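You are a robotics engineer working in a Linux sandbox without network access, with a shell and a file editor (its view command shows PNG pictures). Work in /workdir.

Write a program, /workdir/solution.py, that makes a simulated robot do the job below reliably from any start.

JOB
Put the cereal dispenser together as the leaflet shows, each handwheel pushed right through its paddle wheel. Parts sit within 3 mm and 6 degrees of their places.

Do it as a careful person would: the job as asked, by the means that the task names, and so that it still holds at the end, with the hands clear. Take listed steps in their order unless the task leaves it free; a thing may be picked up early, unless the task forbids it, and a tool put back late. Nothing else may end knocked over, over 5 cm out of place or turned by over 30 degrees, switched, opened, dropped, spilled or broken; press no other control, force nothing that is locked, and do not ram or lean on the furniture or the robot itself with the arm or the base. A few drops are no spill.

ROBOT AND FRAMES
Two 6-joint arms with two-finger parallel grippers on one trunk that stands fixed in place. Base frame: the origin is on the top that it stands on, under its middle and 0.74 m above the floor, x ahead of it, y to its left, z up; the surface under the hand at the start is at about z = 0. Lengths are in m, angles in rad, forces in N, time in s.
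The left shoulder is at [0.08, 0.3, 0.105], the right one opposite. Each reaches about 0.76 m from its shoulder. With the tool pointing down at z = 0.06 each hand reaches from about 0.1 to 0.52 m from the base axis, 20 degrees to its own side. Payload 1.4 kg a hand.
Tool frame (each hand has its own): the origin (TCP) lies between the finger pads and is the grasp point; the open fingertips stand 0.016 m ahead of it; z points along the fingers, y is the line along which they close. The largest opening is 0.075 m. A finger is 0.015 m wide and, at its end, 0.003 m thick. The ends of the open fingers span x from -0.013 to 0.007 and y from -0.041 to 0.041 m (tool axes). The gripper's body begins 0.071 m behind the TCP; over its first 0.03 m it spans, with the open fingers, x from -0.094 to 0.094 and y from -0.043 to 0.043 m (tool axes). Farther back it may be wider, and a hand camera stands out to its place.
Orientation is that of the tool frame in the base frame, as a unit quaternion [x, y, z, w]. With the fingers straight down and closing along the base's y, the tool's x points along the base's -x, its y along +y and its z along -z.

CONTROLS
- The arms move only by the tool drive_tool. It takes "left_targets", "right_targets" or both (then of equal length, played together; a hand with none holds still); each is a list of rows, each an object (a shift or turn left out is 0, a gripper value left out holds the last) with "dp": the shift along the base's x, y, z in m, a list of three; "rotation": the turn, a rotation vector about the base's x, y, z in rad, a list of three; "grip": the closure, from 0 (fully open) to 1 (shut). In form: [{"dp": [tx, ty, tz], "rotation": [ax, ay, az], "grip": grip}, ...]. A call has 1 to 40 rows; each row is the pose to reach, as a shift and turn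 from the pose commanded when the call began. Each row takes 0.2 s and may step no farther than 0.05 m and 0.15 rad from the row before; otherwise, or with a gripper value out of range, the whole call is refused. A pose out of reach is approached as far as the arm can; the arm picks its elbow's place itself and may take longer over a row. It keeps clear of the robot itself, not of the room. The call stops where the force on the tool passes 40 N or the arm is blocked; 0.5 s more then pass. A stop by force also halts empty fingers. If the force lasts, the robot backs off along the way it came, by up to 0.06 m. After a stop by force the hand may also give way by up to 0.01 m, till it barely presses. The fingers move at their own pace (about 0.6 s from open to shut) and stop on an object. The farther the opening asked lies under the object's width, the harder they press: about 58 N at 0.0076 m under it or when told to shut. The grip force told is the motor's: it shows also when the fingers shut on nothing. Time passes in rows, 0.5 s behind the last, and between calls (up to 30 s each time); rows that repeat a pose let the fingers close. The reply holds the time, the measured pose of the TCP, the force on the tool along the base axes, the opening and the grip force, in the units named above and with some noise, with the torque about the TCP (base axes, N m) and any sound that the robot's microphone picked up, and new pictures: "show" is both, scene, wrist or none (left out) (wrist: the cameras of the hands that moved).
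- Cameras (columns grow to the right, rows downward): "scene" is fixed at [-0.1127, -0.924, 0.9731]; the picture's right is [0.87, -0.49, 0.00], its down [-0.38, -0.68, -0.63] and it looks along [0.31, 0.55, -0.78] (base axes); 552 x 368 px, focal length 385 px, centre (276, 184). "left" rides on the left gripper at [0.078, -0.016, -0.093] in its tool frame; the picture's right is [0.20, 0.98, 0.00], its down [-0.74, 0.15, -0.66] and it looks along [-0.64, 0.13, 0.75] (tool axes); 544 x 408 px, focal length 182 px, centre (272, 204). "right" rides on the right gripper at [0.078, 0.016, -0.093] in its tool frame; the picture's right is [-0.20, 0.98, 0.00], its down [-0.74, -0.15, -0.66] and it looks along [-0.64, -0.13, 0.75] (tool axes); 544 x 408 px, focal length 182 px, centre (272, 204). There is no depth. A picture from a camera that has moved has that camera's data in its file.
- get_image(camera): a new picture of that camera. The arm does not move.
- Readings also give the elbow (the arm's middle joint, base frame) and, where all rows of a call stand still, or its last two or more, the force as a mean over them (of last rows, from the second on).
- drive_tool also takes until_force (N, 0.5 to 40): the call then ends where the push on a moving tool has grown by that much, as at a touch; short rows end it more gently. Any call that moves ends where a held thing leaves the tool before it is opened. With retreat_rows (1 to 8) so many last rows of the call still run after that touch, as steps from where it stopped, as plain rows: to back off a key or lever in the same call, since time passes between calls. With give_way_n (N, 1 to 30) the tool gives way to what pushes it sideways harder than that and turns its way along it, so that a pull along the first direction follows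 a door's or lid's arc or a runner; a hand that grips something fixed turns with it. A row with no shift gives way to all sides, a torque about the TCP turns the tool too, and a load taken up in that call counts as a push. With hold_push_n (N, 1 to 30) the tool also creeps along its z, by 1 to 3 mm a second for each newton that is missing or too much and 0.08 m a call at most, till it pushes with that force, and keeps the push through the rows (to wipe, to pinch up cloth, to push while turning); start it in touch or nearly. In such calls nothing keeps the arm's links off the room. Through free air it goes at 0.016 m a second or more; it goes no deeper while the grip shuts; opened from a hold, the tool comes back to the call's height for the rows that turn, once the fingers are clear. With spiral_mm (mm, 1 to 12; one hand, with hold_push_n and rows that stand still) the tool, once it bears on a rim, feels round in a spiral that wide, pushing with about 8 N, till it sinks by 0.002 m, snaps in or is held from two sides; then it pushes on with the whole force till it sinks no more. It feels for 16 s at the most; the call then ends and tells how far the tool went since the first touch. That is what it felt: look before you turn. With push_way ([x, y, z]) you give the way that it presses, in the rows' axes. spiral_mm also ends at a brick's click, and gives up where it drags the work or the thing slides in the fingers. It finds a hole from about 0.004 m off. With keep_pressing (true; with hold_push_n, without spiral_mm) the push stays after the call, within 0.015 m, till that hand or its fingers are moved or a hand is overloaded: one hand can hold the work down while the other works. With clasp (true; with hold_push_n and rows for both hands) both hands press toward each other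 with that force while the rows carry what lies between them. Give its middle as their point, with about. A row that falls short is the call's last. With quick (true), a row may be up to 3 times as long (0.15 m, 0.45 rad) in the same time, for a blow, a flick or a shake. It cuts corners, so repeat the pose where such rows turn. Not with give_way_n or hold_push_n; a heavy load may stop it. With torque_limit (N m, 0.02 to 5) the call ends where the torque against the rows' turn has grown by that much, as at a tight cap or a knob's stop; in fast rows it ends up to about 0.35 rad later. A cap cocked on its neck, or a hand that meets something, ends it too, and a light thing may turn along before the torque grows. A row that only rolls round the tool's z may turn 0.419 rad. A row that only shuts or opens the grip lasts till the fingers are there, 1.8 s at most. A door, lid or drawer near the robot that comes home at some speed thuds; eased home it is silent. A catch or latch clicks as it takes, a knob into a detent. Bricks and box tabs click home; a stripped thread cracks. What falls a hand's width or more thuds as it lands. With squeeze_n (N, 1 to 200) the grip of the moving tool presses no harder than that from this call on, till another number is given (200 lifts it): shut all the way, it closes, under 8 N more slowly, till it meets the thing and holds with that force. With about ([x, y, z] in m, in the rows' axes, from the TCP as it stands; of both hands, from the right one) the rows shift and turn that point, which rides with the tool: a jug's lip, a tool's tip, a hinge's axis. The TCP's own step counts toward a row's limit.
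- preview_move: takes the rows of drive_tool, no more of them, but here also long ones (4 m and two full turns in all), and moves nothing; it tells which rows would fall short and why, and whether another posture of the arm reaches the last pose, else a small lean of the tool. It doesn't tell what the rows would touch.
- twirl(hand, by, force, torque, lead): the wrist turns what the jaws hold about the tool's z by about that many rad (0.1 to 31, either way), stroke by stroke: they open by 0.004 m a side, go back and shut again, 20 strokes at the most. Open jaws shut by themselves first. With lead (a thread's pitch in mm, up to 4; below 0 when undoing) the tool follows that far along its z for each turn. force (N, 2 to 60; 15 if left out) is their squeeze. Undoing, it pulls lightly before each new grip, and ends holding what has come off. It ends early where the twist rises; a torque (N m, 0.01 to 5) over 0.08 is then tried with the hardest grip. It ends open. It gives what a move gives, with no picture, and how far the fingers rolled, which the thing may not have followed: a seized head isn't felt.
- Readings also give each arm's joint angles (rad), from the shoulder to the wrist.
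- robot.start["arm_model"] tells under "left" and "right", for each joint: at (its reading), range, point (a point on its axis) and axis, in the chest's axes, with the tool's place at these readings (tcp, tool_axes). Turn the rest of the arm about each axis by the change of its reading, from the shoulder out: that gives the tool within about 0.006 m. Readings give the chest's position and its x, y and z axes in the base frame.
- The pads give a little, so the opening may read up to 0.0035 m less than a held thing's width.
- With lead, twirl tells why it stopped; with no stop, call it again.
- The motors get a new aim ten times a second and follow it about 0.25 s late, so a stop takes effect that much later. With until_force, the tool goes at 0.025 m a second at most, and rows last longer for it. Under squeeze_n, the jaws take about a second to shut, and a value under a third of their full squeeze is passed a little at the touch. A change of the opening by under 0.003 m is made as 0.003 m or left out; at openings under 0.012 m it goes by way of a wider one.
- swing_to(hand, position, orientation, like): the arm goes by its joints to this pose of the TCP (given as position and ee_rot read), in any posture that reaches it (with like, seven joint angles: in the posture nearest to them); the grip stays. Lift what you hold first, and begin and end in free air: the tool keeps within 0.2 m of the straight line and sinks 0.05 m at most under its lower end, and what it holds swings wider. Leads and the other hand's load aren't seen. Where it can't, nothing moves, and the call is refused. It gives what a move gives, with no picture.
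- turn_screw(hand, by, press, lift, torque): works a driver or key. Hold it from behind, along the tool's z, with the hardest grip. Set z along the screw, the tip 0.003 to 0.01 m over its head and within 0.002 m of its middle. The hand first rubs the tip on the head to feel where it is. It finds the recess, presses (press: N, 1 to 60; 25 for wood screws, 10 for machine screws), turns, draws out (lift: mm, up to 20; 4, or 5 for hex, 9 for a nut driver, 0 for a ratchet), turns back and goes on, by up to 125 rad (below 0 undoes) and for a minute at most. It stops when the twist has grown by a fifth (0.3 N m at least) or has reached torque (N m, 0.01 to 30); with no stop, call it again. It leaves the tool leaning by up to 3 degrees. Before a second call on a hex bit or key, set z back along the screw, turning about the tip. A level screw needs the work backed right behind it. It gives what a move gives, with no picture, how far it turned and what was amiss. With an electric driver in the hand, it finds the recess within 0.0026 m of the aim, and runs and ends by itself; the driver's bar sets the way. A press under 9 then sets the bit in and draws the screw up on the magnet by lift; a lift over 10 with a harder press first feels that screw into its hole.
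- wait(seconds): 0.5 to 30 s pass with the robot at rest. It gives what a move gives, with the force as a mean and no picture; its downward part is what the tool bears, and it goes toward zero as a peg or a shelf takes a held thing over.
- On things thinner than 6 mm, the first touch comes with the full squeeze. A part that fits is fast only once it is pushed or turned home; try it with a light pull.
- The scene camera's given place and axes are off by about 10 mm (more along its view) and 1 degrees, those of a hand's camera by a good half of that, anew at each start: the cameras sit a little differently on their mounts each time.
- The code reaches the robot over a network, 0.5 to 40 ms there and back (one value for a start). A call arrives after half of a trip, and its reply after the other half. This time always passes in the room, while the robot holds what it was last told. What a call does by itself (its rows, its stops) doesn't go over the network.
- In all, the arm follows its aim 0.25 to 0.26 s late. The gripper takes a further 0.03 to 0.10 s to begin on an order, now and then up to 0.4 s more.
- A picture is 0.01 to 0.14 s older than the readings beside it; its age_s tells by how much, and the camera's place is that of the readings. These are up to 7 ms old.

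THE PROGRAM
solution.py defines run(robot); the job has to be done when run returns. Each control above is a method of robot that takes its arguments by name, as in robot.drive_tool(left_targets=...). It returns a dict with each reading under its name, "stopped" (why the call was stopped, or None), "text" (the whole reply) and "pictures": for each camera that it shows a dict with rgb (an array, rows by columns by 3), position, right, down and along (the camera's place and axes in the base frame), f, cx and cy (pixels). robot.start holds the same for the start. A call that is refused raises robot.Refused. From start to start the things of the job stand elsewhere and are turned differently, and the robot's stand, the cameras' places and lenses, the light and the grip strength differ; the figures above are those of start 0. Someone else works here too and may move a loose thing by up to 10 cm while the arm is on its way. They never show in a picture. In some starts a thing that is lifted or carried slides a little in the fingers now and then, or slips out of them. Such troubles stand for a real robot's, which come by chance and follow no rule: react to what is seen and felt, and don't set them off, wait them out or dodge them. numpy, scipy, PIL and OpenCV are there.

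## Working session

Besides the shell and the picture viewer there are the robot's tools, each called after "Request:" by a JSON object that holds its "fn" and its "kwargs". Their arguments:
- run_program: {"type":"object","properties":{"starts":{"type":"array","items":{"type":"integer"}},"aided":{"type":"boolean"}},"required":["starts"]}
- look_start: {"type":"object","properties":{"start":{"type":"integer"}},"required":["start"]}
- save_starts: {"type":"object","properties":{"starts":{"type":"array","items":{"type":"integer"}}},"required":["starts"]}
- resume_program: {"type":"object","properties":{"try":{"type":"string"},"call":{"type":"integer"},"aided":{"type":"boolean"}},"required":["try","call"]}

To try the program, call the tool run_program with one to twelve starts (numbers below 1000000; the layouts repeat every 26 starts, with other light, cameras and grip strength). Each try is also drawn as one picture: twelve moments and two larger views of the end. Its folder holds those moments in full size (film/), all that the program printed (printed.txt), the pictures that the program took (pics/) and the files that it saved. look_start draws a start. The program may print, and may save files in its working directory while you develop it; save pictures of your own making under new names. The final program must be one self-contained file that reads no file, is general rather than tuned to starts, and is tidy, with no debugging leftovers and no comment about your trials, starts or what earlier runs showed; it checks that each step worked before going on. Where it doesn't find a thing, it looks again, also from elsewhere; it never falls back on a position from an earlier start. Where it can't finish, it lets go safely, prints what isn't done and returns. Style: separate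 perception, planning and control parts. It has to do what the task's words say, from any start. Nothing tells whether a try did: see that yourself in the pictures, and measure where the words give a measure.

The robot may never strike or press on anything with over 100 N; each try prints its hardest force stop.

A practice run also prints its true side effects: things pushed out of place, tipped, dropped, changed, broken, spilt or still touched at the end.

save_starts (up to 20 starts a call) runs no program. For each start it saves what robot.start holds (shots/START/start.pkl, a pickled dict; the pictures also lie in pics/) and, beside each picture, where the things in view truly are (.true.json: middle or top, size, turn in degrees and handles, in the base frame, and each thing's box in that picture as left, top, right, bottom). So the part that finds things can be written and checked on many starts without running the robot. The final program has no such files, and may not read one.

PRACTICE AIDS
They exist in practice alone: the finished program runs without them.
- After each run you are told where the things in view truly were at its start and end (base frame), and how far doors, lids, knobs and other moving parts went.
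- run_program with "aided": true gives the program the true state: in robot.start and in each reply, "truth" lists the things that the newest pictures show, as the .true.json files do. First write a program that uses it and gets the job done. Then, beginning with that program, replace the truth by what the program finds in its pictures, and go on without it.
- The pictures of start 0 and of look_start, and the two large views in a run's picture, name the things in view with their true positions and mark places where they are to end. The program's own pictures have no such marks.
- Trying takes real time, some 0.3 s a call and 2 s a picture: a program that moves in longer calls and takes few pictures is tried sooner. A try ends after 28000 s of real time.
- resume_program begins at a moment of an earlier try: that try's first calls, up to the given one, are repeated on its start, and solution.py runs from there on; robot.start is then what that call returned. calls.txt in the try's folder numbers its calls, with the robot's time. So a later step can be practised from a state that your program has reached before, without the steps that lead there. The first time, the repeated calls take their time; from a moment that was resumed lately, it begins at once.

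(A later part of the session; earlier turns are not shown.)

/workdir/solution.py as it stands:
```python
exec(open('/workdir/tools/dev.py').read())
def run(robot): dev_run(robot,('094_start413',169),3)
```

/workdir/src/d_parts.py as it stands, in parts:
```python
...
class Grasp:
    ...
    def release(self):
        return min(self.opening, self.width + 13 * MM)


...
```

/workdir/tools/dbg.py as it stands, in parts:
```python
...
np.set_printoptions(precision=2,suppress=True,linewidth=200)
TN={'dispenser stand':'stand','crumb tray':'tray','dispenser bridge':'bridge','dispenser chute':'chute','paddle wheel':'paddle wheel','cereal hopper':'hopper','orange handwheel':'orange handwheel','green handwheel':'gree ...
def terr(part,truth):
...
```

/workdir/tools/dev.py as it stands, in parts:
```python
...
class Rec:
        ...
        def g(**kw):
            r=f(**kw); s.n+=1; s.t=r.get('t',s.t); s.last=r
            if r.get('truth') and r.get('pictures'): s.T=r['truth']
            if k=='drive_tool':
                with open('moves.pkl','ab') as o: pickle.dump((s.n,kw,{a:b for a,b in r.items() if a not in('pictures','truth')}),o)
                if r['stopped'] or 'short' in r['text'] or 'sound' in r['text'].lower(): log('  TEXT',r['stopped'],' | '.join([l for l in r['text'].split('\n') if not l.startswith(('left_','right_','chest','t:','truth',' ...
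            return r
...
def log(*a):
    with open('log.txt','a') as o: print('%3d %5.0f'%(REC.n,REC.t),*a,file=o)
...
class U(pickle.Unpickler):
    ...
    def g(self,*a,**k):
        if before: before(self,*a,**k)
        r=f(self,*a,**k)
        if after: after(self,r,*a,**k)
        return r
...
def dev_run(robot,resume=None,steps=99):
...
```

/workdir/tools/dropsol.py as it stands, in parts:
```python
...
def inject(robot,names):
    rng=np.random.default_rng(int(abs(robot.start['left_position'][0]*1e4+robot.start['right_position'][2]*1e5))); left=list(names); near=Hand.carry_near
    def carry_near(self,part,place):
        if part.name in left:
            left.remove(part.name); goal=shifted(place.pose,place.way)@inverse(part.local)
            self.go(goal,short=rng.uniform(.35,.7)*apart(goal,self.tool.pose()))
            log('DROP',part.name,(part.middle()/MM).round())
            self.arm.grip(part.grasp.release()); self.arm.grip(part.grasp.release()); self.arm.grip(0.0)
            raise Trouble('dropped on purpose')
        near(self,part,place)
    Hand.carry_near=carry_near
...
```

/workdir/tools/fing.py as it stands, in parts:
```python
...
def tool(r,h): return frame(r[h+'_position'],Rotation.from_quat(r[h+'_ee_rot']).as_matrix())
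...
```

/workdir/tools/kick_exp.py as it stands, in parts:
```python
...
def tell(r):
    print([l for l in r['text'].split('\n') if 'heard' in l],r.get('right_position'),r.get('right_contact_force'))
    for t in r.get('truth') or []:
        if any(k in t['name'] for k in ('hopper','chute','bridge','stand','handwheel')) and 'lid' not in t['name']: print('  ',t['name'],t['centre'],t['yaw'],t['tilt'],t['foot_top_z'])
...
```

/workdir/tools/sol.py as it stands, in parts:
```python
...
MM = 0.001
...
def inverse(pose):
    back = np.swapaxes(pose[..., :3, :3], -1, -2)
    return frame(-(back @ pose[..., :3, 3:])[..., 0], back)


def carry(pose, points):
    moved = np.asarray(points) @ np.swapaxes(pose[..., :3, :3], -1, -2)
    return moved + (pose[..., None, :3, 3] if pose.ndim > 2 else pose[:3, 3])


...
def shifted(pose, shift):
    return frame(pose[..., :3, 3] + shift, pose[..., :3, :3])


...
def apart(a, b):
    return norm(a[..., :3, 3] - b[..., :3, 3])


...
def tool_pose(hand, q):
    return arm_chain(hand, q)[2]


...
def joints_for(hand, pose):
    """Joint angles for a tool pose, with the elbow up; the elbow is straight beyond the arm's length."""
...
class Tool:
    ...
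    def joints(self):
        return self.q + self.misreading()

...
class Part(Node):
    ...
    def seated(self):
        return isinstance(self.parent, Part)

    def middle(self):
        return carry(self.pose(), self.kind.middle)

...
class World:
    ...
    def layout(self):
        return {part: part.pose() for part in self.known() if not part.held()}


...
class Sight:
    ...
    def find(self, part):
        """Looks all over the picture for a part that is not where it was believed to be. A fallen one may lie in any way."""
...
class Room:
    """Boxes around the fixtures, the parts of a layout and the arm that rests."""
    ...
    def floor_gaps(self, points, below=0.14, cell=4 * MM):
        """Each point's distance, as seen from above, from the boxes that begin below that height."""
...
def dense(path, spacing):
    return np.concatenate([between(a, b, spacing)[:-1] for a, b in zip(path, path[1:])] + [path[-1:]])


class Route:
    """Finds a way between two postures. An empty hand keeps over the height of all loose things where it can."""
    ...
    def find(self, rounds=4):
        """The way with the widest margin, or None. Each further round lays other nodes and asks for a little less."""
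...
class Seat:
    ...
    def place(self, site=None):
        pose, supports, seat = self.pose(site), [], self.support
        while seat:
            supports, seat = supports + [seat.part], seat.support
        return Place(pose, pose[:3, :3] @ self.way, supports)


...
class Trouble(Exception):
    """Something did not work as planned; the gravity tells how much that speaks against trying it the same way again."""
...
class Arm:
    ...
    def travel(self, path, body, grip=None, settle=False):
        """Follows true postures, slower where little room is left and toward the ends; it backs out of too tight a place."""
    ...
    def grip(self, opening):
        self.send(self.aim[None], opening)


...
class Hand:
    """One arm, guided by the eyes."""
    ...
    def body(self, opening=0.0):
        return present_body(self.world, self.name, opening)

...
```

Request:
{"fn": "resume_program", "kwargs": {"try": "094_start413", "call": 169, "aided": true}}

```text
start 413: the program ran to its end; ended at 550 s after 76 calls; force stops 0; side effects: none; picture: runs/095_start413/film.png
truly, at the start (base frame, m): dispenser stand middle [0.205, -0.201, 0.065], turned -84.0 degrees; crumb tray middle [0.374, -0.677, 0.01], turned 12.0 degrees; dispenser bridge middle [0.28, 0.289, 0.006], turned -10.0 degrees; dispenser chute middle [0.236, 0.001, 0.033], turned -78.0 degrees; paddle wheel middle [0.149, -0.006, 0.019], turned -72.0 degrees; orange handwheel middle [0.217, 0.162, 0.017], turned -90.0 degrees; cereal hopper middle [0.369, -0.091, 0.065], turned -86.0 degrees; orange hopper lid middle [0.386, 0.044, 0.016], turned -117.0 degrees; dispenser chute middle [0.159, -0.402, 0.033], turned -91.0 degrees; paddle wheel middle [0.22, -0.494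, 0.019], turned -113.0 degrees; green handwheel middle [0.217, -0.562, 0.017], turned -90.0 degrees; cereal hopper middle [0.371, -0.298, 0.065], turned -102.0 degrees; green hopper lid middle [0.352, -0.45, 0.016], turned -93.0 degrees; dispenser leaflet middle [0.583, 0.108, 0.133], turned -88.0 degrees
truly, at the end (base frame, m): dispenser stand middle [0.283, -0.179, 0.065], turned -78.0 degrees; crumb tray middle [0.282, -0.18, 0.026], turned 102.0 degrees; dispenser bridge middle [0.283, -0.178, 0.116], turned -78.0 degrees; dispenser chute middle [0.271, -0.12, 0.139], turned -78.0 degrees; paddle wheel middle [0.149, -0.006, 0.019], turned -72.0 degrees; orange handwheel middle [0.217, 0.162, 0.017], turned -90.0 degrees; cereal hopper middle [0.092, -0.675, 0.065], turned 179.0 degrees; dispenser chute middle [0.159, -0.402, 0.033], turned -91.0 degrees; paddle wheel middle [0.22, -0.494, 0.019], turned -113.0 degrees; green handwheel middle [0.217, -0.562, 0.017], turned -90.0 degrees; cereal hopper middle [0.092, -0.515, 0.065], turned 157.0 degrees; green hopper lid middle [0.352, -0.45, 0.016], turned -93.0 degrees; dispenser leaflet middle [0.583, 0.108, 0.133], turned -88.0 degrees
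```

```bash
cd /workdir; cat > tools/dropsol2.py <<'E'
exec(open('/workdir/tools/dev.py').read())
def inject(robot,groups):
    rng=np.random.default_rng(int(abs(robot.start['left_position'][0]*1e4+robot.start['right_position'][2]*1e5))); left=[g[rng.integers(len(g))] for g in groups]; near=Hand.carry_near
    def carry_near(self,part,place):
        if part.name in left:
            goal=shifted(place.pose,place.way)@inverse(part.local); body=self.body()
            path=Route(body,self.tool.joints(),joints_for(self.name,goal)).find()
            if path is not None:
                path=dense(path,0.01); poses=tool_pose(self.name,path)@part.local
                room=Room({p:x for p,x in self.world.layout().items() if not (p.seated() and p.name!='tray')},self.world.rests,fixed=False)
                over=(room.floor_gaps(carry(poses,part.kind.skin))<1e-3).mean(1)
                ok=np.flatnonzero((over>0.08)&(over<0.7)&(apart(poses,place.pose)>0.05))
                if len(ok):
                    k=max(rng.choice(ok),1); left.remove(part.name); self.arm.travel(path[:k+1],body)
                    log('DROP',part.name,(part.middle()/MM).round(),'over %.2f'%over[k])
                    self.arm.grip(part.grasp.release()); self.arm.grip(part.grasp.release()); self.arm.grip(0.0)
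                    raise Trouble('the held thing left the tool (on purpose)')
        near(self,part,place)
    Hand.carry_near=carry_near
def run(robot):
    inject(robot,[['tray','bridge','bridge'],['chute','paddle wheel','orange handwheel','green handwheel'],['orange lid','green lid']]); dev_run(robot)
E
cp tools/dropsol2.py solution.py
```

```text
(no output)
```

Request:
{"fn": "run_program", "kwargs": {"starts": [416,417,418,419,421,422,423,424], "aided": true}}

```text
start 416: the program ran to its end; ended at 2763 s after 1050 calls; force stops 0; side effects: none; picture: runs/096_start416/film.png
truly, at the start (base frame, m): dispenser stand middle [0.274, -0.309, 0.065], turned -90.0 degrees; crumb tray middle [0.34, -0.752, 0.01], turned 3.0 degrees; dispenser bridge middle [0.278, 0.175, 0.006], turned -12.0 degrees; dispenser chute middle [0.095, -0.132, 0.033], turned -93.0 degrees; paddle wheel middle [0.121, -0.037, 0.019], turned -99.0 degrees; orange handwheel middle [0.217, 0.062, 0.017], turned -90.0 degrees; cereal hopper middle [0.371, -0.089, 0.065], turned -103.0 degrees; orange hopper lid middle [0.34, 0.041, 0.016], turned -88.0 degrees; dispenser chute middle [0.136, -0.48, 0.033], turned -67.0 degrees; paddle wheel middle [0.18, -0.593, 0.019], turned -53.0 degrees; green handwheel middle [0.217, -0.662, 0.017], turned -90.0 degrees; cereal hopper middle [0.436, -0.412, 0.065], turned -97.0 degrees; green hopper lid middle [0.396, -0.609, 0.016], turned -84.0 degrees; dispenser leaflet middle [0.581, 0.105, 0.133], turned -86.0 degrees; card deck middle [0.585, 0.62, 0.01], turned -83.0 degrees
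truly, at the end (base frame, m): dispenser stand middle [0.296, -0.34, 0.065], turned -92.0 degrees; crumb tray middle [0.297, -0.34, 0.026], turned 88.0 degrees; dispenser bridge middle [0.297, -0.34, 0.116], turned -92.0 degrees; dispenser chute middle [0.299, -0.28, 0.139], turned 90.0 degrees; paddle wheel middle [0.298, -0.281, 0.157], turned 90.0 degrees; orange handwheel middle [0.288, -0.281, 0.157], turned -91.0 degrees; cereal hopper middle [0.299, -0.28, 0.231], turned -89.0 degrees; orange hopper lid middle [0.384, 0.098, 0.016], turned 2.0 degrees; dispenser chute middle [0.295, -0.4, 0.139], turned -90.0 degrees; paddle wheel middle [0.295, -0.4, 0.157], turned 90.0 degrees; green handwheel middle [0.284, -0.401, 0.157], turned -90.0 degrees; cereal hopper middle [0.295, -0.4, 0.231], turned -90.0 degrees; green hopper lid middle [0.396, -0.609, 0.016], turned -84.0 degrees
Not done, or not in its place: orange lid, green lid.

start 417: the program ran to its end; ended at 1714 s after 746 calls; force stops 0; side effects: none; picture: runs/096_start417/film.png
truly, at the start (base frame, m): dispenser stand middle [0.254, -0.199, 0.065], turned -82.0 degrees; crumb tray middle [0.265, -0.661, 0.01], turned -3.0 degrees; dispenser bridge middle [0.281, 0.29, 0.006], turned -19.0 degrees; dispenser chute middle [0.133, 0.01, 0.033], turned -100.0 degrees; paddle wheel middle [0.296, 0.053, 0.019], turned -99.0 degrees; orange handwheel middle [0.217, 0.162, 0.017], turned -90.0 degrees; cereal hopper middle [0.394, 0.025, 0.065], turned -87.0 degrees; orange hopper lid middle [0.33, 0.142, 0.016], turned -90.0 degrees; dispenser chute middle [0.166, -0.41, 0.033], turned -77.0 degrees; paddle wheel middle [0.135, -0.484, 0.019], turned -95.0 degrees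; green handwheel middle [0.217, -0.562, 0.017], turned -90.0 degrees; cereal hopper middle [0.431, -0.319, 0.065], turned -114.0 degrees; green hopper lid middle [0.403, -0.465, 0.016], turned -101.0 degrees; dispenser leaflet middle [0.584, 0.126, 0.133], turned -93.0 degrees
truly, at the end (base frame, m): dispenser stand middle [0.27, -0.129, 0.065], turned -82.0 degrees; crumb tray middle [0.269, -0.13, 0.026], turned 98.0 degrees; dispenser bridge middle [0.271, -0.128, 0.116], turned -82.0 degrees; dispenser chute middle [0.261, -0.069, 0.139], turned -81.0 degrees; paddle wheel middle [0.262, -0.069, 0.157], turned -81.0 degrees; orange handwheel middle [0.251, -0.071, 0.157], turned -87.0 degrees; cereal hopper middle [0.261, -0.069, 0.231], turned -82.0 degrees; orange hopper lid middle [0.262, -0.068, 0.305], turned -82.0 degrees; dispenser chute middle [0.279, -0.188, 0.139], turned -80.0 degrees; paddle wheel middle [0.28, -0.187, 0.157], turned -81.0 degrees; green handwheel middle [0.269, -0.189, 0.157], turned 116.0 degrees; cereal hopper middle [0.279, -0.187, 0.231], turned -80.0 degrees; green hopper lid middle [0.363, -0.206, 0.033], turned -107.0 degrees
Not done, or not in its place: green lid.

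start 418: the program ran to its end; ended at 646 s after 278 calls; force stops 1, the hardest at 40 N; side effects: none; picture: runs/096_start418/film.png
truly, at the start (base frame, m): dispenser stand middle [0.222, -0.207, 0.065], turned -90.0 degrees; crumb tray middle [0.249, -0.678, 0.01], turned 18.0 degrees; dispenser bridge middle [0.322, 0.276, 0.006], turned 7.0 degrees; dispenser chute middle [0.099, -0.047, 0.033], turned -71.0 degrees; paddle wheel middle [0.268, 0.072, 0.019], turned -74.0 degrees; orange handwheel middle [0.217, 0.162, 0.017], turned -90.0 degrees; cereal hopper middle [0.362, -0.082, 0.065], turned -74.0 degrees; orange hopper lid middle [0.37, 0.087, 0.016], turned -91.0 degrees; dispenser chute middle [0.179, -0.405, 0.033], turned -105.0 degrees; paddle wheel middle [0.139, -0.49, 0.019], turned -68.0 degrees; green handwheel middle [0.217, -0.562, 0.017], turned -90.0 degrees; cereal hopper middle [0.382, -0.385, 0.065], turned -123.0 degrees; green hopper lid middle [0.33, -0.542, 0.016], turned -90.0 degrees; dispenser leaflet middle [0.596, 0.16, 0.133], turned -92.0 degrees
truly, at the end (base frame, m): dispenser stand middle [0.263, -0.121, 0.065], turned -80.0 degrees; crumb tray middle [0.262, -0.122, 0.026], turned -80.0 degrees; dispenser bridge middle [0.262, -0.122, 0.116], turned -80.0 degrees; dispenser chute middle [0.091, 0.018, 0.029], turned -19.0 degrees; paddle wheel middle [0.268, 0.072, 0.019], turned -74.0 degrees; orange handwheel middle [0.28, 0.194, 0.017], turned 52.0 degrees; cereal hopper middle [0.094, 0.115, 0.065], turned -1.0 degrees; orange hopper lid middle [0.37, 0.087, 0.016], turned -91.0 degrees; dispenser chute middle [0.179, -0.405, 0.033], turned -105.0 degrees; paddle wheel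 middle [0.139, -0.49, 0.019], turned -68.0 degrees; cereal hopper middle [0.168, -0.676, 0.065], turned 180.0 degrees; green hopper lid middle [0.329, -0.549, 0.016], turned -91.0 degrees
Not done, or not in its place: chute, chute, paddle wheel, paddle wheel, orange handwheel, green handwheel, hopper, hopper, orange lid, green lid.

start 419: the program ran to its end; ended at 2099 s after 929 calls; force stops 1, the hardest at 40 N; side effects: none; picture: runs/096_start419/film.png
truly, at the start (base frame, m): dispenser stand middle [0.245, -0.199, 0.065], turned -84.0 degrees; crumb tray middle [0.213, -0.707, 0.01], turned -16.0 degrees; dispenser bridge middle [0.293, 0.285, 0.006], turned -1.0 degrees; dispenser chute middle [0.171, 0.019, 0.033], turned -92.0 degrees; paddle wheel middle [0.118, 0.1, 0.019], turned -106.0 degrees; orange handwheel middle [0.217, 0.162, 0.017], turned -90.0 degrees; cereal hopper middle [0.421, -0.112, 0.065], turned -66.0 degrees; orange hopper lid middle [0.382, 0.129, 0.016], turned -81.0 degrees; dispenser chute middle [0.265, -0.412, 0.033], turned -84.0 degrees; paddle wheel middle [0.13, -0.415, 0.019], turned -66.0 degrees; green handwheel middle [0.217, -0.562, 0.017], turned -90.0 degrees; cereal hopper middle [0.399, -0.417, 0.065], turned -70.0 degrees; green hopper lid middle [0.357, -0.573, 0.016], turned -92.0 degrees; dispenser leaflet middle [0.571, 0.184, 0.133], turned -91.0 degrees
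truly, at the end (base frame, m): dispenser stand middle [0.259, -0.162, 0.065], turned -81.0 degrees; crumb tray middle [0.258, -0.163, 0.026], turned 99.0 degrees; dispenser bridge middle [0.259, -0.162, 0.116], turned -81.0 degrees; dispenser chute middle [0.249, -0.102, 0.139], turned -81.0 degrees; paddle wheel middle [0.249, -0.102, 0.157], turned 99.0 degrees; orange handwheel middle [0.239, -0.104, 0.157], turned -81.0 degrees; cereal hopper middle [0.249, -0.102, 0.231], turned -81.0 degrees; orange hopper lid middle [0.25, -0.102, 0.305], turned -81.0 degrees; dispenser chute middle [0.269, -0.221, 0.139], turned -81.0 degrees; green handwheel middle [0.257, -0.223, 0.157], turned -79.0 degrees; cereal hopper middle [0.268, -0.222, 0.231], turned -81.0 degrees; green hopper lid middle [0.48, -0.32, 0.016], turned -154.0 degrees
Not done, or not in its place: green lid.

start 421: the program ran to its end; ended at 1407 s after 540 calls; force stops 0; side effects: none; picture: runs/096_start421/film.png
truly, at the start (base frame, m): dispenser stand middle [0.236, -0.309, 0.065], turned -87.0 degrees; crumb tray middle [0.203, -0.764, 0.01], turned 6.0 degrees; dispenser bridge middle [0.209, 0.175, 0.006], turned 1.0 degrees; dispenser chute middle [0.119, -0.108, 0.033], turned -125.0 degrees; paddle wheel middle [0.244, -0.086, 0.019], turned -96.0 degrees; orange handwheel middle [0.217, 0.062, 0.017], turned -90.0 degrees; cereal hopper middle [0.371, -0.084, 0.065], turned -76.0 degrees; orange hopper lid middle [0.377, 0.045, 0.016], turned -96.0 degrees; dispenser chute middle [0.101, -0.439, 0.033], turned -98.0 degrees; paddle wheel middle [0.183, -0.498, 0.019], turned -114.0 degrees; green handwheel middle [0.217, -0.662, 0.017], turned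 -90.0 degrees; cereal hopper middle [0.458, -0.467, 0.065], turned -66.0 degrees; green hopper lid middle [0.344, -0.624, 0.016], turned -104.0 degrees; dispenser leaflet middle [0.591, 0.028, 0.133], turned -85.0 degrees; card deck middle [0.585, 0.62, 0.01], turned -83.0 degrees
truly, at the end (base frame, m): dispenser stand middle [0.328, -0.339, 0.065], turned -79.0 degrees; crumb tray middle [0.327, -0.338, 0.026], turned -79.0 degrees; dispenser bridge middle [0.328, -0.338, 0.116], turned -79.0 degrees; dispenser chute middle [0.317, -0.279, 0.139], turned 101.0 degrees; paddle wheel middle [0.472, -0.142, 0.019], turned 137.0 degrees; orange handwheel middle [0.198, 0.047, 0.017], turned -69.0 degrees; cereal hopper middle [0.361, -0.01, 0.054], turned -96.0 degrees; orange hopper lid middle [0.387, 0.067, 0.016], turned -93.0 degrees; dispenser chute middle [0.34, -0.397, 0.139], turned -79.0 degrees; green handwheel middle [0.217, -0.662, 0.017], turned -90.0 degrees; cereal hopper middle [0.096, -0.616, 0.065], turned -112.0 degrees; green hopper lid middle [0.344, -0.624, 0.016], turned -104.0 degrees
Not done, or not in its place: paddle wheel, paddle wheel, orange handwheel, green handwheel, hopper, hopper, orange lid, green lid.

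start 422: the program ran to its end; ended at 772 s after 351 calls; force stops 0; side effects: none; picture: runs/096_start422/film.png
truly, at the start (base frame, m): dispenser stand middle [0.269, -0.302, 0.065], turned -99.0 degrees; crumb tray middle [0.278, -0.786, 0.01], turned -23.0 degrees; dispenser bridge middle [0.252, 0.188, 0.006], turned -10.0 degrees; dispenser chute middle [0.155, -0.1, 0.033], turned -77.0 degrees; paddle wheel middle [0.147, -0.007, 0.019], turned -87.0 degrees; orange handwheel middle [0.217, 0.062, 0.017], turned -90.0 degrees; cereal hopper middle [0.321, -0.075, 0.065], turned -87.0 degrees; orange hopper lid middle [0.349, 0.054, 0.016], turned -95.0 degrees; dispenser chute middle [0.147, -0.534, 0.033], turned -90.0 degrees; paddle wheel middle [0.117, -0.611, 0.019], turned -75.0 degrees; green handwheel middle [0.217, -0.662, 0.017], turned -90.0 degrees; cereal hopper middle [0.426, -0.489, 0.065], turned -85.0 degrees; green hopper lid middle [0.352, -0.635, 0.016], turned -80.0 degrees; dispenser leaflet middle [0.602, -0.021, 0.133], turned -89.0 degrees; card deck middle [0.585, 0.62, 0.01], turned -83.0 degrees
truly, at the end (base frame, m): dispenser stand middle [0.31, -0.242, 0.065], turned -97.0 degrees; crumb tray middle [0.308, -0.242, 0.026], turned -97.0 degrees; dispenser bridge middle [0.31, -0.242, 0.116], turned 83.0 degrees; dispenser chute middle [0.317, -0.183, 0.139], turned -97.0 degrees; paddle wheel middle [0.318, -0.183, 0.157], turned -97.0 degrees; orange handwheel middle [0.139, -0.335, 0.017], turned 147.0 degrees; cereal hopper middle [0.091, -0.735, 0.065], turned 156.0 degrees; orange hopper lid middle [0.349, 0.054, 0.016], turned -95.0 degrees; dispenser chute middle [0.303, -0.301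, 0.139], turned -97.0 degrees; paddle wheel middle [0.302, -0.301, 0.157], turned 83.0 degrees; green handwheel middle [0.217, -0.662, 0.017], turned -90.0 degrees; cereal hopper middle [0.442, -0.503, 0.065], turned -83.0 degrees; green hopper lid middle [0.352, -0.635, 0.016], turned -80.0 degrees
Not done, or not in its place: orange handwheel, green handwheel, hopper, hopper, orange lid, green lid.

start 423: the program ran to its end; ended at 1363 s after 619 calls; force stops 0; side effects: none; picture: runs/096_start423/film.png
truly, at the start (base frame, m): dispenser stand middle [0.191, -0.196, 0.065], turned -91.0 degrees; crumb tray middle [0.187, -0.698, 0.01], turned 2.0 degrees; dispenser bridge middle [0.268, 0.281, 0.006], turned 11.0 degrees; dispenser chute middle [0.189, 0.002, 0.033], turned -92.0 degrees; paddle wheel middle [0.219, 0.085, 0.019], turned -77.0 degrees; orange handwheel middle [0.217, 0.162, 0.017], turned -90.0 degrees; cereal hopper middle [0.387, -0.031, 0.065], turned -76.0 degrees; orange hopper lid middle [0.345, 0.121, 0.016], turned -116.0 degrees; dispenser chute middle [0.222, -0.387, 0.033], turned -87.0 degrees; paddle wheel middle [0.332, -0.417, 0.019], turned -79.0 degrees; green handwheel middle [0.217, -0.562, 0.017], turned -90.0 degrees; cereal hopper middle [0.325, -0.317, 0.065], turned -94.0 degrees; green hopper lid middle [0.442, -0.537, 0.016], turned -83.0 degrees; dispenser leaflet middle [0.582, 0.134, 0.133], turned -94.0 degrees
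truly, at the end (base frame, m): dispenser stand middle [0.283, -0.175, 0.065], turned -91.0 degrees; crumb tray middle [0.282, -0.176, 0.026], turned 89.0 degrees; dispenser bridge middle [0.284, -0.176, 0.116], turned -91.0 degrees; dispenser chute middle [0.285, -0.116, 0.139], turned 89.0 degrees; paddle wheel middle [0.285, -0.117, 0.157], turned -91.0 degrees; orange handwheel middle [0.274, -0.117, 0.157], turned 84.0 degrees; cereal hopper middle [0.284, -0.117, 0.231], turned -91.0 degrees; orange hopper lid middle [0.284, -0.116, 0.305], turned -91.0 degrees; dispenser chute middle [0.283, -0.236, 0.139], turned -90.0 degrees; paddle wheel middle [0.283, -0.236, 0.157], turned -90.0 degrees; green handwheel middle [0.272, -0.236, 0.157], turned -91.0 degrees; cereal hopper middle [0.283, -0.236, 0.231], turned 0.0 degrees; green hopper lid middle [0.283, -0.236, 0.305], turned 180.0 degrees
The dispenser is put together.

start 424: the program ran to its end; ended at 1389 s after 643 calls; force stops 0; side effects: none; picture: runs/096_start424/film.png
truly, at the start (base frame, m): dispenser stand middle [0.225, -0.204, 0.065], turned -80.0 degrees; crumb tray middle [0.18, -0.703, 0.01], turned 20.0 degrees; dispenser bridge middle [0.275, 0.309, 0.006], turned 0.0 degrees; dispenser chute middle [0.155, 0.004, 0.033], turned -85.0 degrees; paddle wheel middle [0.215, 0.094, 0.019], turned -67.0 degrees; orange handwheel middle [0.217, 0.162, 0.017], turned -90.0 degrees; cereal hopper middle [0.327, 0.021, 0.065], turned -87.0 degrees; orange hopper lid middle [0.391, 0.161, 0.016], turned -86.0 degrees; dispenser chute middle [0.25, -0.412, 0.033], turned -81.0 degrees; paddle wheel middle [0.15, -0.454, 0.019], turned -109.0 degrees; green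 handwheel middle [0.217, -0.562, 0.017], turned -90.0 degrees; cereal hopper middle [0.442, -0.292, 0.065], turned -96.0 degrees; green hopper lid middle [0.379, -0.55, 0.016], turned -71.0 degrees; dispenser leaflet middle [0.589, 0.156, 0.133], turned -96.0 degrees
truly, at the end (base frame, m): dispenser stand middle [0.312, -0.225, 0.065], turned -91.0 degrees; crumb tray middle [0.311, -0.226, 0.026], turned 89.0 degrees; dispenser bridge middle [0.312, -0.226, 0.116], turned 89.0 degrees; dispenser chute middle [0.313, -0.165, 0.139], turned 89.0 degrees; paddle wheel middle [0.313, -0.165, 0.157], turned -91.0 degrees; orange handwheel middle [0.302, -0.165, 0.157], turned -96.0 degrees; cereal hopper middle [0.313, -0.165, 0.231], turned -92.0 degrees; orange hopper lid middle [0.314, -0.164, 0.305], turned -92.0 degrees; dispenser chute middle [0.311, -0.285, 0.139], turned -91.0 degrees; paddle wheel middle [0.31, -0.286, 0.157], turned -91.0 degrees; green handwheel middle [0.3, -0.285, 0.157], turned 89.0 degrees; cereal hopper middle [0.311, -0.284, 0.231], turned 179.0 degrees; green hopper lid middle [0.311, -0.284, 0.305], turned -1.0 degrees
The dispenser is put together.
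```

```bash
cd /workdir; ls; ls runs 2>/dev/null | tail -5; cat tools/sm; wc src/*
```

```text
old
pics
runs
shots
solution.py
src
start0
tools
view
096_start419
096_start421
096_start422
096_start423
096_start424
#!/bin/bash
# sm run : one summary per start
for d in /workdir/runs/$1*; do echo "== $(basename $d) $(tail -1 $d/log.txt | cut -c1-10)"; python3 - $d <<'P'
import sys,re
out=[];end=[]
for l in open(sys.argv[1]+'/log.txt'):
    w=l.split()
    if len(w)<3: continue
    if w[2]=='MOVE':
        m=re.match(r'.*MOVE (.*) (left|right) \S+ (seat)?',l); out.append(''.join(x[0] for x in m[1].split()) if ' ' in m[1] else m[1][:2]); out[-1]+=('' if m[3] else '>')+m[2][0].upper()
    elif w[2] in('TROUBLE','STOPPING'): out.append('\n  !%s %s\n '%(w[0],l.split(w[2])[1].split(' T [')[0].strip()[:100]))
    elif w[2]=='FINISHED': out.append('FIN')
    elif w[2]=='END':
        v=[float(x) for x in l.split('[')[1].split(']')[0].split()]; e=sum(x*x for x in v)**.5; end.append('%s%.1f'%(w[3],e)+('/'+w[-1] if float(w[-1])>.7 else ''))
txt=' '.join(out).split('\n'); res=[]; last=None; n=0
for t in txt:
    key=re.sub(r'!\d+ ','',t).strip()
    if t.strip().startswith('!'):
        if key==last: n+=1; res[-1]=first+' x%d'%(n+1); continue
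        last=key; n=0; first=t; res.append(t)
    elif len(t.split())>1 or not res: res.append(t); last=None
print(' '+'\n'.join(res)); print('  END',' '.join(end))
P
grep -v "^Trying" $d/printed.txt | tail -3 | cut -c1-200; done
   128    434   3423 src/a_math.py
    99    607   5056 src/b_shape.py
   103    814   5274 src/c_arm.py
   229   1668  12188 src/d_parts.py
   296   1988  16858 src/e_fit.py
   286   1532  13240 src/f_world.py
   311   2007  18342 src/g_sight.py
   184   1228  10716 src/j_room.py
   533   3986  32472 src/k_plan.py
   168   1018   8546 src/m_control.py
   307   1770  16150 src/n_handle.py
   231   1021  10419 src/p_job.py
  2875  18073 152684 total
```

```bash
cd /workdir; tools/sm 096 2>&1 | cut -c1-260; cat src/p_job.py
```

```text
== 096_start416 1050  2763
 st>R trR br>L brR 
  !127 the held thing left the tool (on purpose)
  brR chR chR pwR pwR ohL ghR 
  !340 the held thing left the tool (on purpose)
  ghR hoR ho>R hoR olR 
  !478 the held thing left the tool (on purpose)
  !502 the orange lid has moved
  !511 the fingers did not close on the orange lid as they should x4
  !547 the orange lid is not where it was
  !558 the orange lid has moved
  !571 the fingers did not close on the orange lid as they should
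  !574 the orange lid has moved x2
  !588 the fingers did not close on the orange lid as they should
  !593 the orange lid is not where it was x2
  !625 the fingers did not close on the orange lid as they should
  !628 the orange lid has moved x2
  !636 the orange lid is not where it was x2
  !662 the fingers did not close on the orange lid as they should x6
  !723 the orange lid is not where it was
  !738 the fingers did not close on the orange lid as they should x2
  !758 the orange lid is not where it was
  !772 the fingers did not close on the orange lid as they should x3
  !797 the orange lid is not where it was
  !813 the fingers did not close on the orange lid as they should x2
  !835 the orange lid is not where it was
  !852 the fingers did not close on the orange lid as they should x17
  !1033 the orange lid is not where it was x2
  !1045 too many attempts have failed
  END tr1.0 br1.0 ch0.9 ch1.1 pawh1.0 pawh1.1 orha1.3 grha1.4 ho0.9 ho1.1 orli483.5/9.00 grli371.0/9.00
Not done, or not in its place: orange lid, green lid.
== 096_start417 746  1714 
 st>R trR brL 
  !110 the held thing left the tool (on purpose)
  ol>R brL chL chR pw>R pwR pwR ohL ghR 
  !340 the held thing left the tool (on purpose)
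  gh>R ghL hoL hoR olR glR 
  !548 the held thing left the tool (on purpose)
  !742 the hands find no way to put the green lid in
  END tr1.4 br1.4 ch0.9 ch0.8 pawh0.6 pawh2.2 orha0.5 grha1.1 ho0.9 ho1.5 orli1.6 grli285.4/9.00
Not done, or not in its place: green lid.
== 096_start418 278   645 
 ho>R st>R oh>L 
  !79 the held thing left the tool (on purpose)
  !94 the right arm stopped in row 7 (right hand): the force on the tool passed its limit at 40 N (the rea
  !108 the held thing left the tool (on purpose)
  ho>R trR brL chR 
  !241 the right arm stopped in row 7 (right hand): the held thing left the tool; the commanded pose is now
  !274 the hands find no way to put the chute in
  END tr1.4 br1.4 ch211.2/9.00 ch265.9/9.00 pawh192.9/9.00 pawh364.9/9.00 orha295.7/9.00 grha407.7/9.00 ho289.9/9.00 ho533.5/9.00 orli345.7/9.00 grli471.9/9.00
Not done, or not in its place: chute, chute, paddle wheel, paddle wheel, orange handwheel, green handwheel, hopper, hopper, orange lid, green lid.
== 096_start419 929  2099 
 st>R trR ol>R brL 
  !144 the held thing left the tool (on purpose)
  ho>R brL 
  !189 the left hand has met something
  br>L brR chL chR pwR 
  !304 the held thing left the tool (on purpose)
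  pw>L pwR pwR ohL ghR hoR hoR olR glR 
  !569 the held thing left the tool (on purpose)
  !590 the green lid has moved x3
  !601 the green lid is not where it was x6
  !648 the fingers did not close on the green lid as they should
  !651 the green lid is not where it was
  !663 the fingers did not close on the green lid as they should
  !668 the green lid is not where it was
  !681 the fingers did not close on the green lid as they should x3
  !701 the green lid has moved x2
  !716 the right arm stopped in row 15 (right hand): the force on the tool passed its limit at 40 N (the re
  !721 the green lid is not where it was
  !726 the green lid has moved
  !735 the fingers did not close on the green lid as they should
  !742 the green lid is not where it was x3
  !768 the fingers did not close on the green lid as they should
  !771 the green lid is not where it was x2
  !791 the fingers did not close on the green lid as they should x4
  !820 the green lid is not where it was
  !832 the fingers did not close on the green lid as they should x5
  !879 the green lid has moved
  !887 the green lid is not where it was x2
  !899 the green lid has moved x2
  !913 the fingers did not close on the green lid as they should
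  !916 the green lid is not where it was
  !921 the green lid has moved x2
  !925 too many attempts have failed
  END tr1.4 br0.0 ch0.9 ch0.6 pawh0.9 pawh120.8 orha0.6 grha1.3 ho0.9 ho0.9 orli0.9 grli371.6/9.00
Not done, or not in its place: green lid.
== 096_start421 540  1407 
 ho>R st>R trR gh>R 
  !128 the green handwheel has moved
  br>L brR 
  !159 the held thing left the tool (on purpose)
  brR chR chR pwR 
  !351 the held thing left the tool (on purpose)
  !536 the hands find no way to put the paddle wheel in
  END tr1.4 br1.0 ch1.2 ch1.1 pawh249.5/9.00 pawh319.5/9.00 orha373.7/9.00 ho326.0/9.00 ho366.6/9.00 orli457.1/9.00 grli367.0/9.00
Not done, or not in its place: paddle wheel, paddle wheel, orange handwheel, green handwheel, hopper, hopper, orange lid, green lid.
== 096_start422 351   772 
 ho>R st>R trR 
  !78 the held thing left the tool (on purpose)
  trR br>L brR chR chR pw>R pwR pwR ohL 
  !313 the held thing left the tool (on purpose)
  !347 the hands find no way to put the orange handwheel in
  END tr2.0 br0.0 ch0.6 ch0.6 pawh0.9 pawh0.9 orha267.4/9.00 grha395.1/9.00 ho619.7/9.00 ho295.9/9.00 orli374.7/9.00 grli444.0/9.00
Not done, or not in its place: orange handwheel, green handwheel, hopper, hopper, orange lid, green lid.
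== 096_start423 619  1363 
 ho>R ho>R st>R trR 
  !101 the held thing left the tool (on purpose)
  trR ch>R br>L brR chR chR pwR pwR ohL 
  !343 the held thing left the tool (on purpose)
  ohL ghR hoR hoR olR 
  !496 the right arm stopped in row 7 (right hand): the arm was blocked; the commanded pose is now the meas
  olR glR 
  !543 the held thing left the tool (on purpose)
  glR FIN
  END tr1.4 br1.4 ch1.4 ch1.5 pawh2.2 pawh1.5 orha2.2 grha1.2 ho2.0 ho1.5 orli1.0 grli1.5
The dispenser is put together.
== 096_start424 643  1388 
 st>R st>R st>R 
  !61 the stand is not where it was
  st>R trR 
  !105 the held thing left the tool (on purpose)
  trR ch>R br>L brR chR chR pwR pwR ohL ghR 
  !386 the held thing left the tool (on purpose)
  !407 the right arm does not reach there
  gh>R ghR hoR hoR 
  !494 the right arm does not reach there
  hoR olR glR 
  !568 the held thing left the tool (on purpose)
  glR FIN
  END tr1.4 br1.0 ch0.0 ch0.0 pawh0.0 pawh1.3 orha0.8 grha0.8 ho0.0 ho1.0 orli1.3 grli1.0
The dispenser is put together.


# ======================================================================================
# The job: looking round, moving one part after the other, and coping with troubles
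# ======================================================================================

SURVEY = {"left": (-55, -10), "right": (65, 25, -25, -70)}
WHOLE_TABLE = np.mgrid[0.08:0.5:0.05, -0.85:0.36:0.05, 0.02:1].reshape(3, -1).T
MOST_STEPS, MOST_IMPASSES, DOUBTFUL = 70, 3, 0.95


def overview(hand, azimuth):
    """A tool pose near the shoulder from which the camera sees much of the table."""
    return tool_pose(hand, posture(hand, azimuth * DEG, np.array(0.17), np.array(0.205), 20 * DEG))


class Job:
    def __init__(self, robot):
        self.world = World(robot.start)
        self.eyes = Eyes(robot, self.world)
        self.hands = {name: Hand(robot, self.world, self.eyes, name) for name in SIDES}
        self.planner, self.shaken, self.impasses = None, [], 0
        for camera in ("scene", "left", "right"):
            self.eyes.study(camera, robot.start["pictures"][camera])

    def survey(self):
        for hand in self.hands.values():
            hand.rise()
        for name, azimuths in SURVEY.items():
            for k, azimuth in enumerate(azimuths):
                self.hands[name].go(overview(name, azimuth), WIDEST * (1 - k % 2 * 0.6))
                self.hands[name].look()
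            self.hands[name].park()
        self.eyes.look("scene")
        self.search()
        self.world.drop_spares()
        self.world.rests = [(part.pose() @ at(0, 28, -7), (16, 7, 10)) for part in self.world.known() if "handwheel" in part.name]
        self.planner = Planner(self.world)

    def look_from(self, candidates, visited, watched=()):
        """Looks from the first of the lookouts that a hand gets to."""
        for _, name, pose in candidates[:3]:
            visited.append((name, pose))
            with suppress(Trouble):
                self.hands[other(name)].park()
                self.hands[name].go(pose, WIDEST)
                return self.hands[name].look(watched).fits
        return {}

    def search(self):
        """Looks from one place after another for the parts whose places are not known."""
        visited = []
        for count in range(1, 15):
            if not self.world.missing():
                break
            nearness = [np.exp(-(norm((WHOLE_TABLE - part.middle())[:, :2]) / (0.06 if part.known else 0.12)) ** 2)
                        for part in self.world.missing() if part.pose()[:2, 3].any()]
            odds = sum(near / (near.sum() + 0.1) for near in nearness) + np.full(len(WHOLE_TABLE), 0.25 / len(WHOLE_TABLE))
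            self.look_from(lookouts(self.world, WHOLE_TABLE, odds, visited), visited)
            if count % 4 == 0:
                self.eyes.look("scene")

    def inspect(self, seats, visited):
        """Looks at seated parts from where they show best. Tells which of them showed."""
        parts = [seat.part for seat in seats]
        near = lookouts(self.world, np.array([part.middle() for part in parts]), np.ones(len(parts)), visited)[:40]
        shown = lambda entry: entry[0] * np.minimum(self.eyes.would_show(*entry[1:], parts), 120).sum()
        return set(self.look_from(sorted(near, key=shown, reverse=True), visited, parts))

    def verify(self, seat, shown):
        """Looks at a seated part from one side after another, and reopens the seat if two views show it to be off."""
        part, visited, good, bad, absent = seat.part, [], 0, 0, 0
        for looks_left in range(4, -1, -1):
            if shown:
                off = seat.fault() > DOUBTFUL
                good, bad = good + (not off), bad + off
            if bad > 1 or good >= seat.views + bad or not looks_left:
                break
            part.belied = False
            shown = part in self.inspect([seat], visited)
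            absent += part.belied
        part.suspect, seat.sound = False, bad <= min(good, 1)
        if not shown and max(part.misses, absent) > 2:
            self.world.lose(part)
            raise Change(f"the {part.name} is not in its place")
        if not seat.sound and part.times_moved < MOST_MOVES:
            part.unseat()
            raise Change(f"the {part.name} does not sit right")

    def bed_in(self, seat):
        """Pushes a part to and fro, so that an edge that has stayed on a rail drops off it. Tells whether it then showed."""
        shown = False
        for lengthwise in (False, True, False):
            for name, path in self.planner.nudges(seat, lengthwise)[:1]:
                with suppress(Trouble):
                    self.hands[other(name)].park()
                    shown = self.hands[name].nudge(seat, path)
        return shown

    def carry_out(self, move):
        hand, part, hold = self.hands[move.put.hand], move.part, move.take
        self.hands[other(hand.name)].park()
        try:
            if not part.held():
                hand.take(part, move.take)
            hold = move.put
            put = move.put if part is self.planner.stand else self.planner.as_held(move)
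            if put is None:
                raise Trouble(f"the {part.name} cannot be put there as it is held")
            part.relabel(put.tool @ part.local, put.place.pose)
            shown = hand.put(part, put, move.seat)
        except Trouble as trouble:
            self.world.setbacks.append((hold, trouble.gravity))
            raise
        part.times_moved += 1
        if move.seat:
            if move.seat.shallow:
                self.shaken = [seat for seat in self.planner.seats if "handwheel" in seat.part.name and seat.taken()]
            self.verify(move.seat, self.bed_in(move.seat) if move.seat.railed else shown)
        elif apart(part.pose(), put.place.pose) > 0.03:
            self.world.setbacks.append((move.put, Trouble.gravity))

    def recover(self):
        """After a trouble, finds out whether the hands still have what they held."""
        for part in self.world.held():
            hand = self.hands[part.parent.hand]
            hand.look([part])
            hand.look([part])
            if hand.is_empty():
                self.world.lose(part)
            elif part is self.planner.stand:
                with suppress(Trouble):
                    hand.let_go(part, None)
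        self.eyes.look("scene")

    def push_handwheels(self):
        """Gives the handwheels a last push, as the work above them shakes them outward."""
        while self.shaken:
            seat = self.shaken.pop()
            for name, touch in islice(self.planner.pushes(seat), 1):
                self.hands[other(name)].park()
                self.hands[name].push_again(seat, touch)

    def last_check(self):
        """Looks over the whole dispenser, and again at each part on its outside that seems to have shifted."""
        seats, visited, shown = self.planner.seats, [], set()
        for _ in range(3):
            shown |= self.inspect([seat for seat in seats if seat.part not in shown and seat.part.name != "paddle wheel"] or seats, visited)
        for seat in seats:
            if "lid" in seat.part.name or "handwheel" in seat.part.name:
                self.verify(seat, seat.part in shown)

    def has_fallen_in(self, seat):
        """Looks whether a part that is nowhere on the table has fallen into its seat."""
        part, visited = seat.part, []
        part.sit(seat.support.part, seat.local, 2 * seat.play)
        if not any(part in self.inspect([seat], visited) for _ in range(3)):
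            self.world.lose(part)
        return part.known

    def look_afresh(self, seats):
        """With no move in sight, distrusts what is believed of the loose parts, and most that of the next one."""
        self.impasses += 1
        if self.impasses > MOST_IMPASSES or self.world.held():
            raise DeadEnd(f"the hands find no way to put the {seats[0].part.name} in")
        if self.planner.stand.known and not seats[0].part.known and self.has_fallen_in(seats[0]):
            self.verify(seats[0], self.bed_in(seats[0]) if seats[0].railed else True)
            return
        for seat in seats:
            seat.part.sightings = 0
        self.world.forget(seats[0].part)
        self.eyes.look("scene")

    def step(self):
        """Does the next thing that is to be done. Tells whether there was one."""
        if not self.world.held():
            self.search()
            for seat in self.planner.seats:
                if seat.part.suspect and seat.taken():
                    self.verify(seat, False)
        if not self.planner.open_seats():
            self.push_handwheels()
            self.last_check()
            return False
        move = self.planner.next_move()
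        if move is None:
            self.look_afresh(self.planner.open_seats())
        else:
            self.carry_out(move)
        return True

    def assemble(self):
        self.survey()
        for _ in range(MOST_STEPS):
            try:
                if not self.step():
                    return
            except Trouble as trouble:
                print(f"Trying again, as {trouble}.")
                self.recover()
        raise DeadEnd("too many attempts have failed")

    def finish(self):
        """Lays down what is still held, takes the hands away, has a last look and tells what is not done."""
        for _ in range(3):
            for part in self.world.held():
                move = next(filter(self.planner.has_routes, self.planner.lay_down(part)), None)
                if move:
                    with suppress(Trouble):
                        self.carry_out(move)
        for hand in self.hands.values():
            with suppress(Trouble):
                hand.park()
        if self.planner is None:
            print("Not done: nothing has been put together.")
            return
        with suppress(Trouble):
            self.hands["left"].go(overview("left", -70), WIDEST)
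            self.hands["left"].look()
        undone = [seat.part.name for seat in self.planner.seats if not (seat.taken() and seat.sound)]
        print(f"Not done, or not in its place: {', '.join(undone)}." if undone else "The dispenser is put together.")


def run(robot):
    job = Job(robot)
    try:
        job.assemble()
    except (DeadEnd, Trouble) as reason:
        print(f"Stopping, as {reason}.")
    finally:
        job.finish()
```

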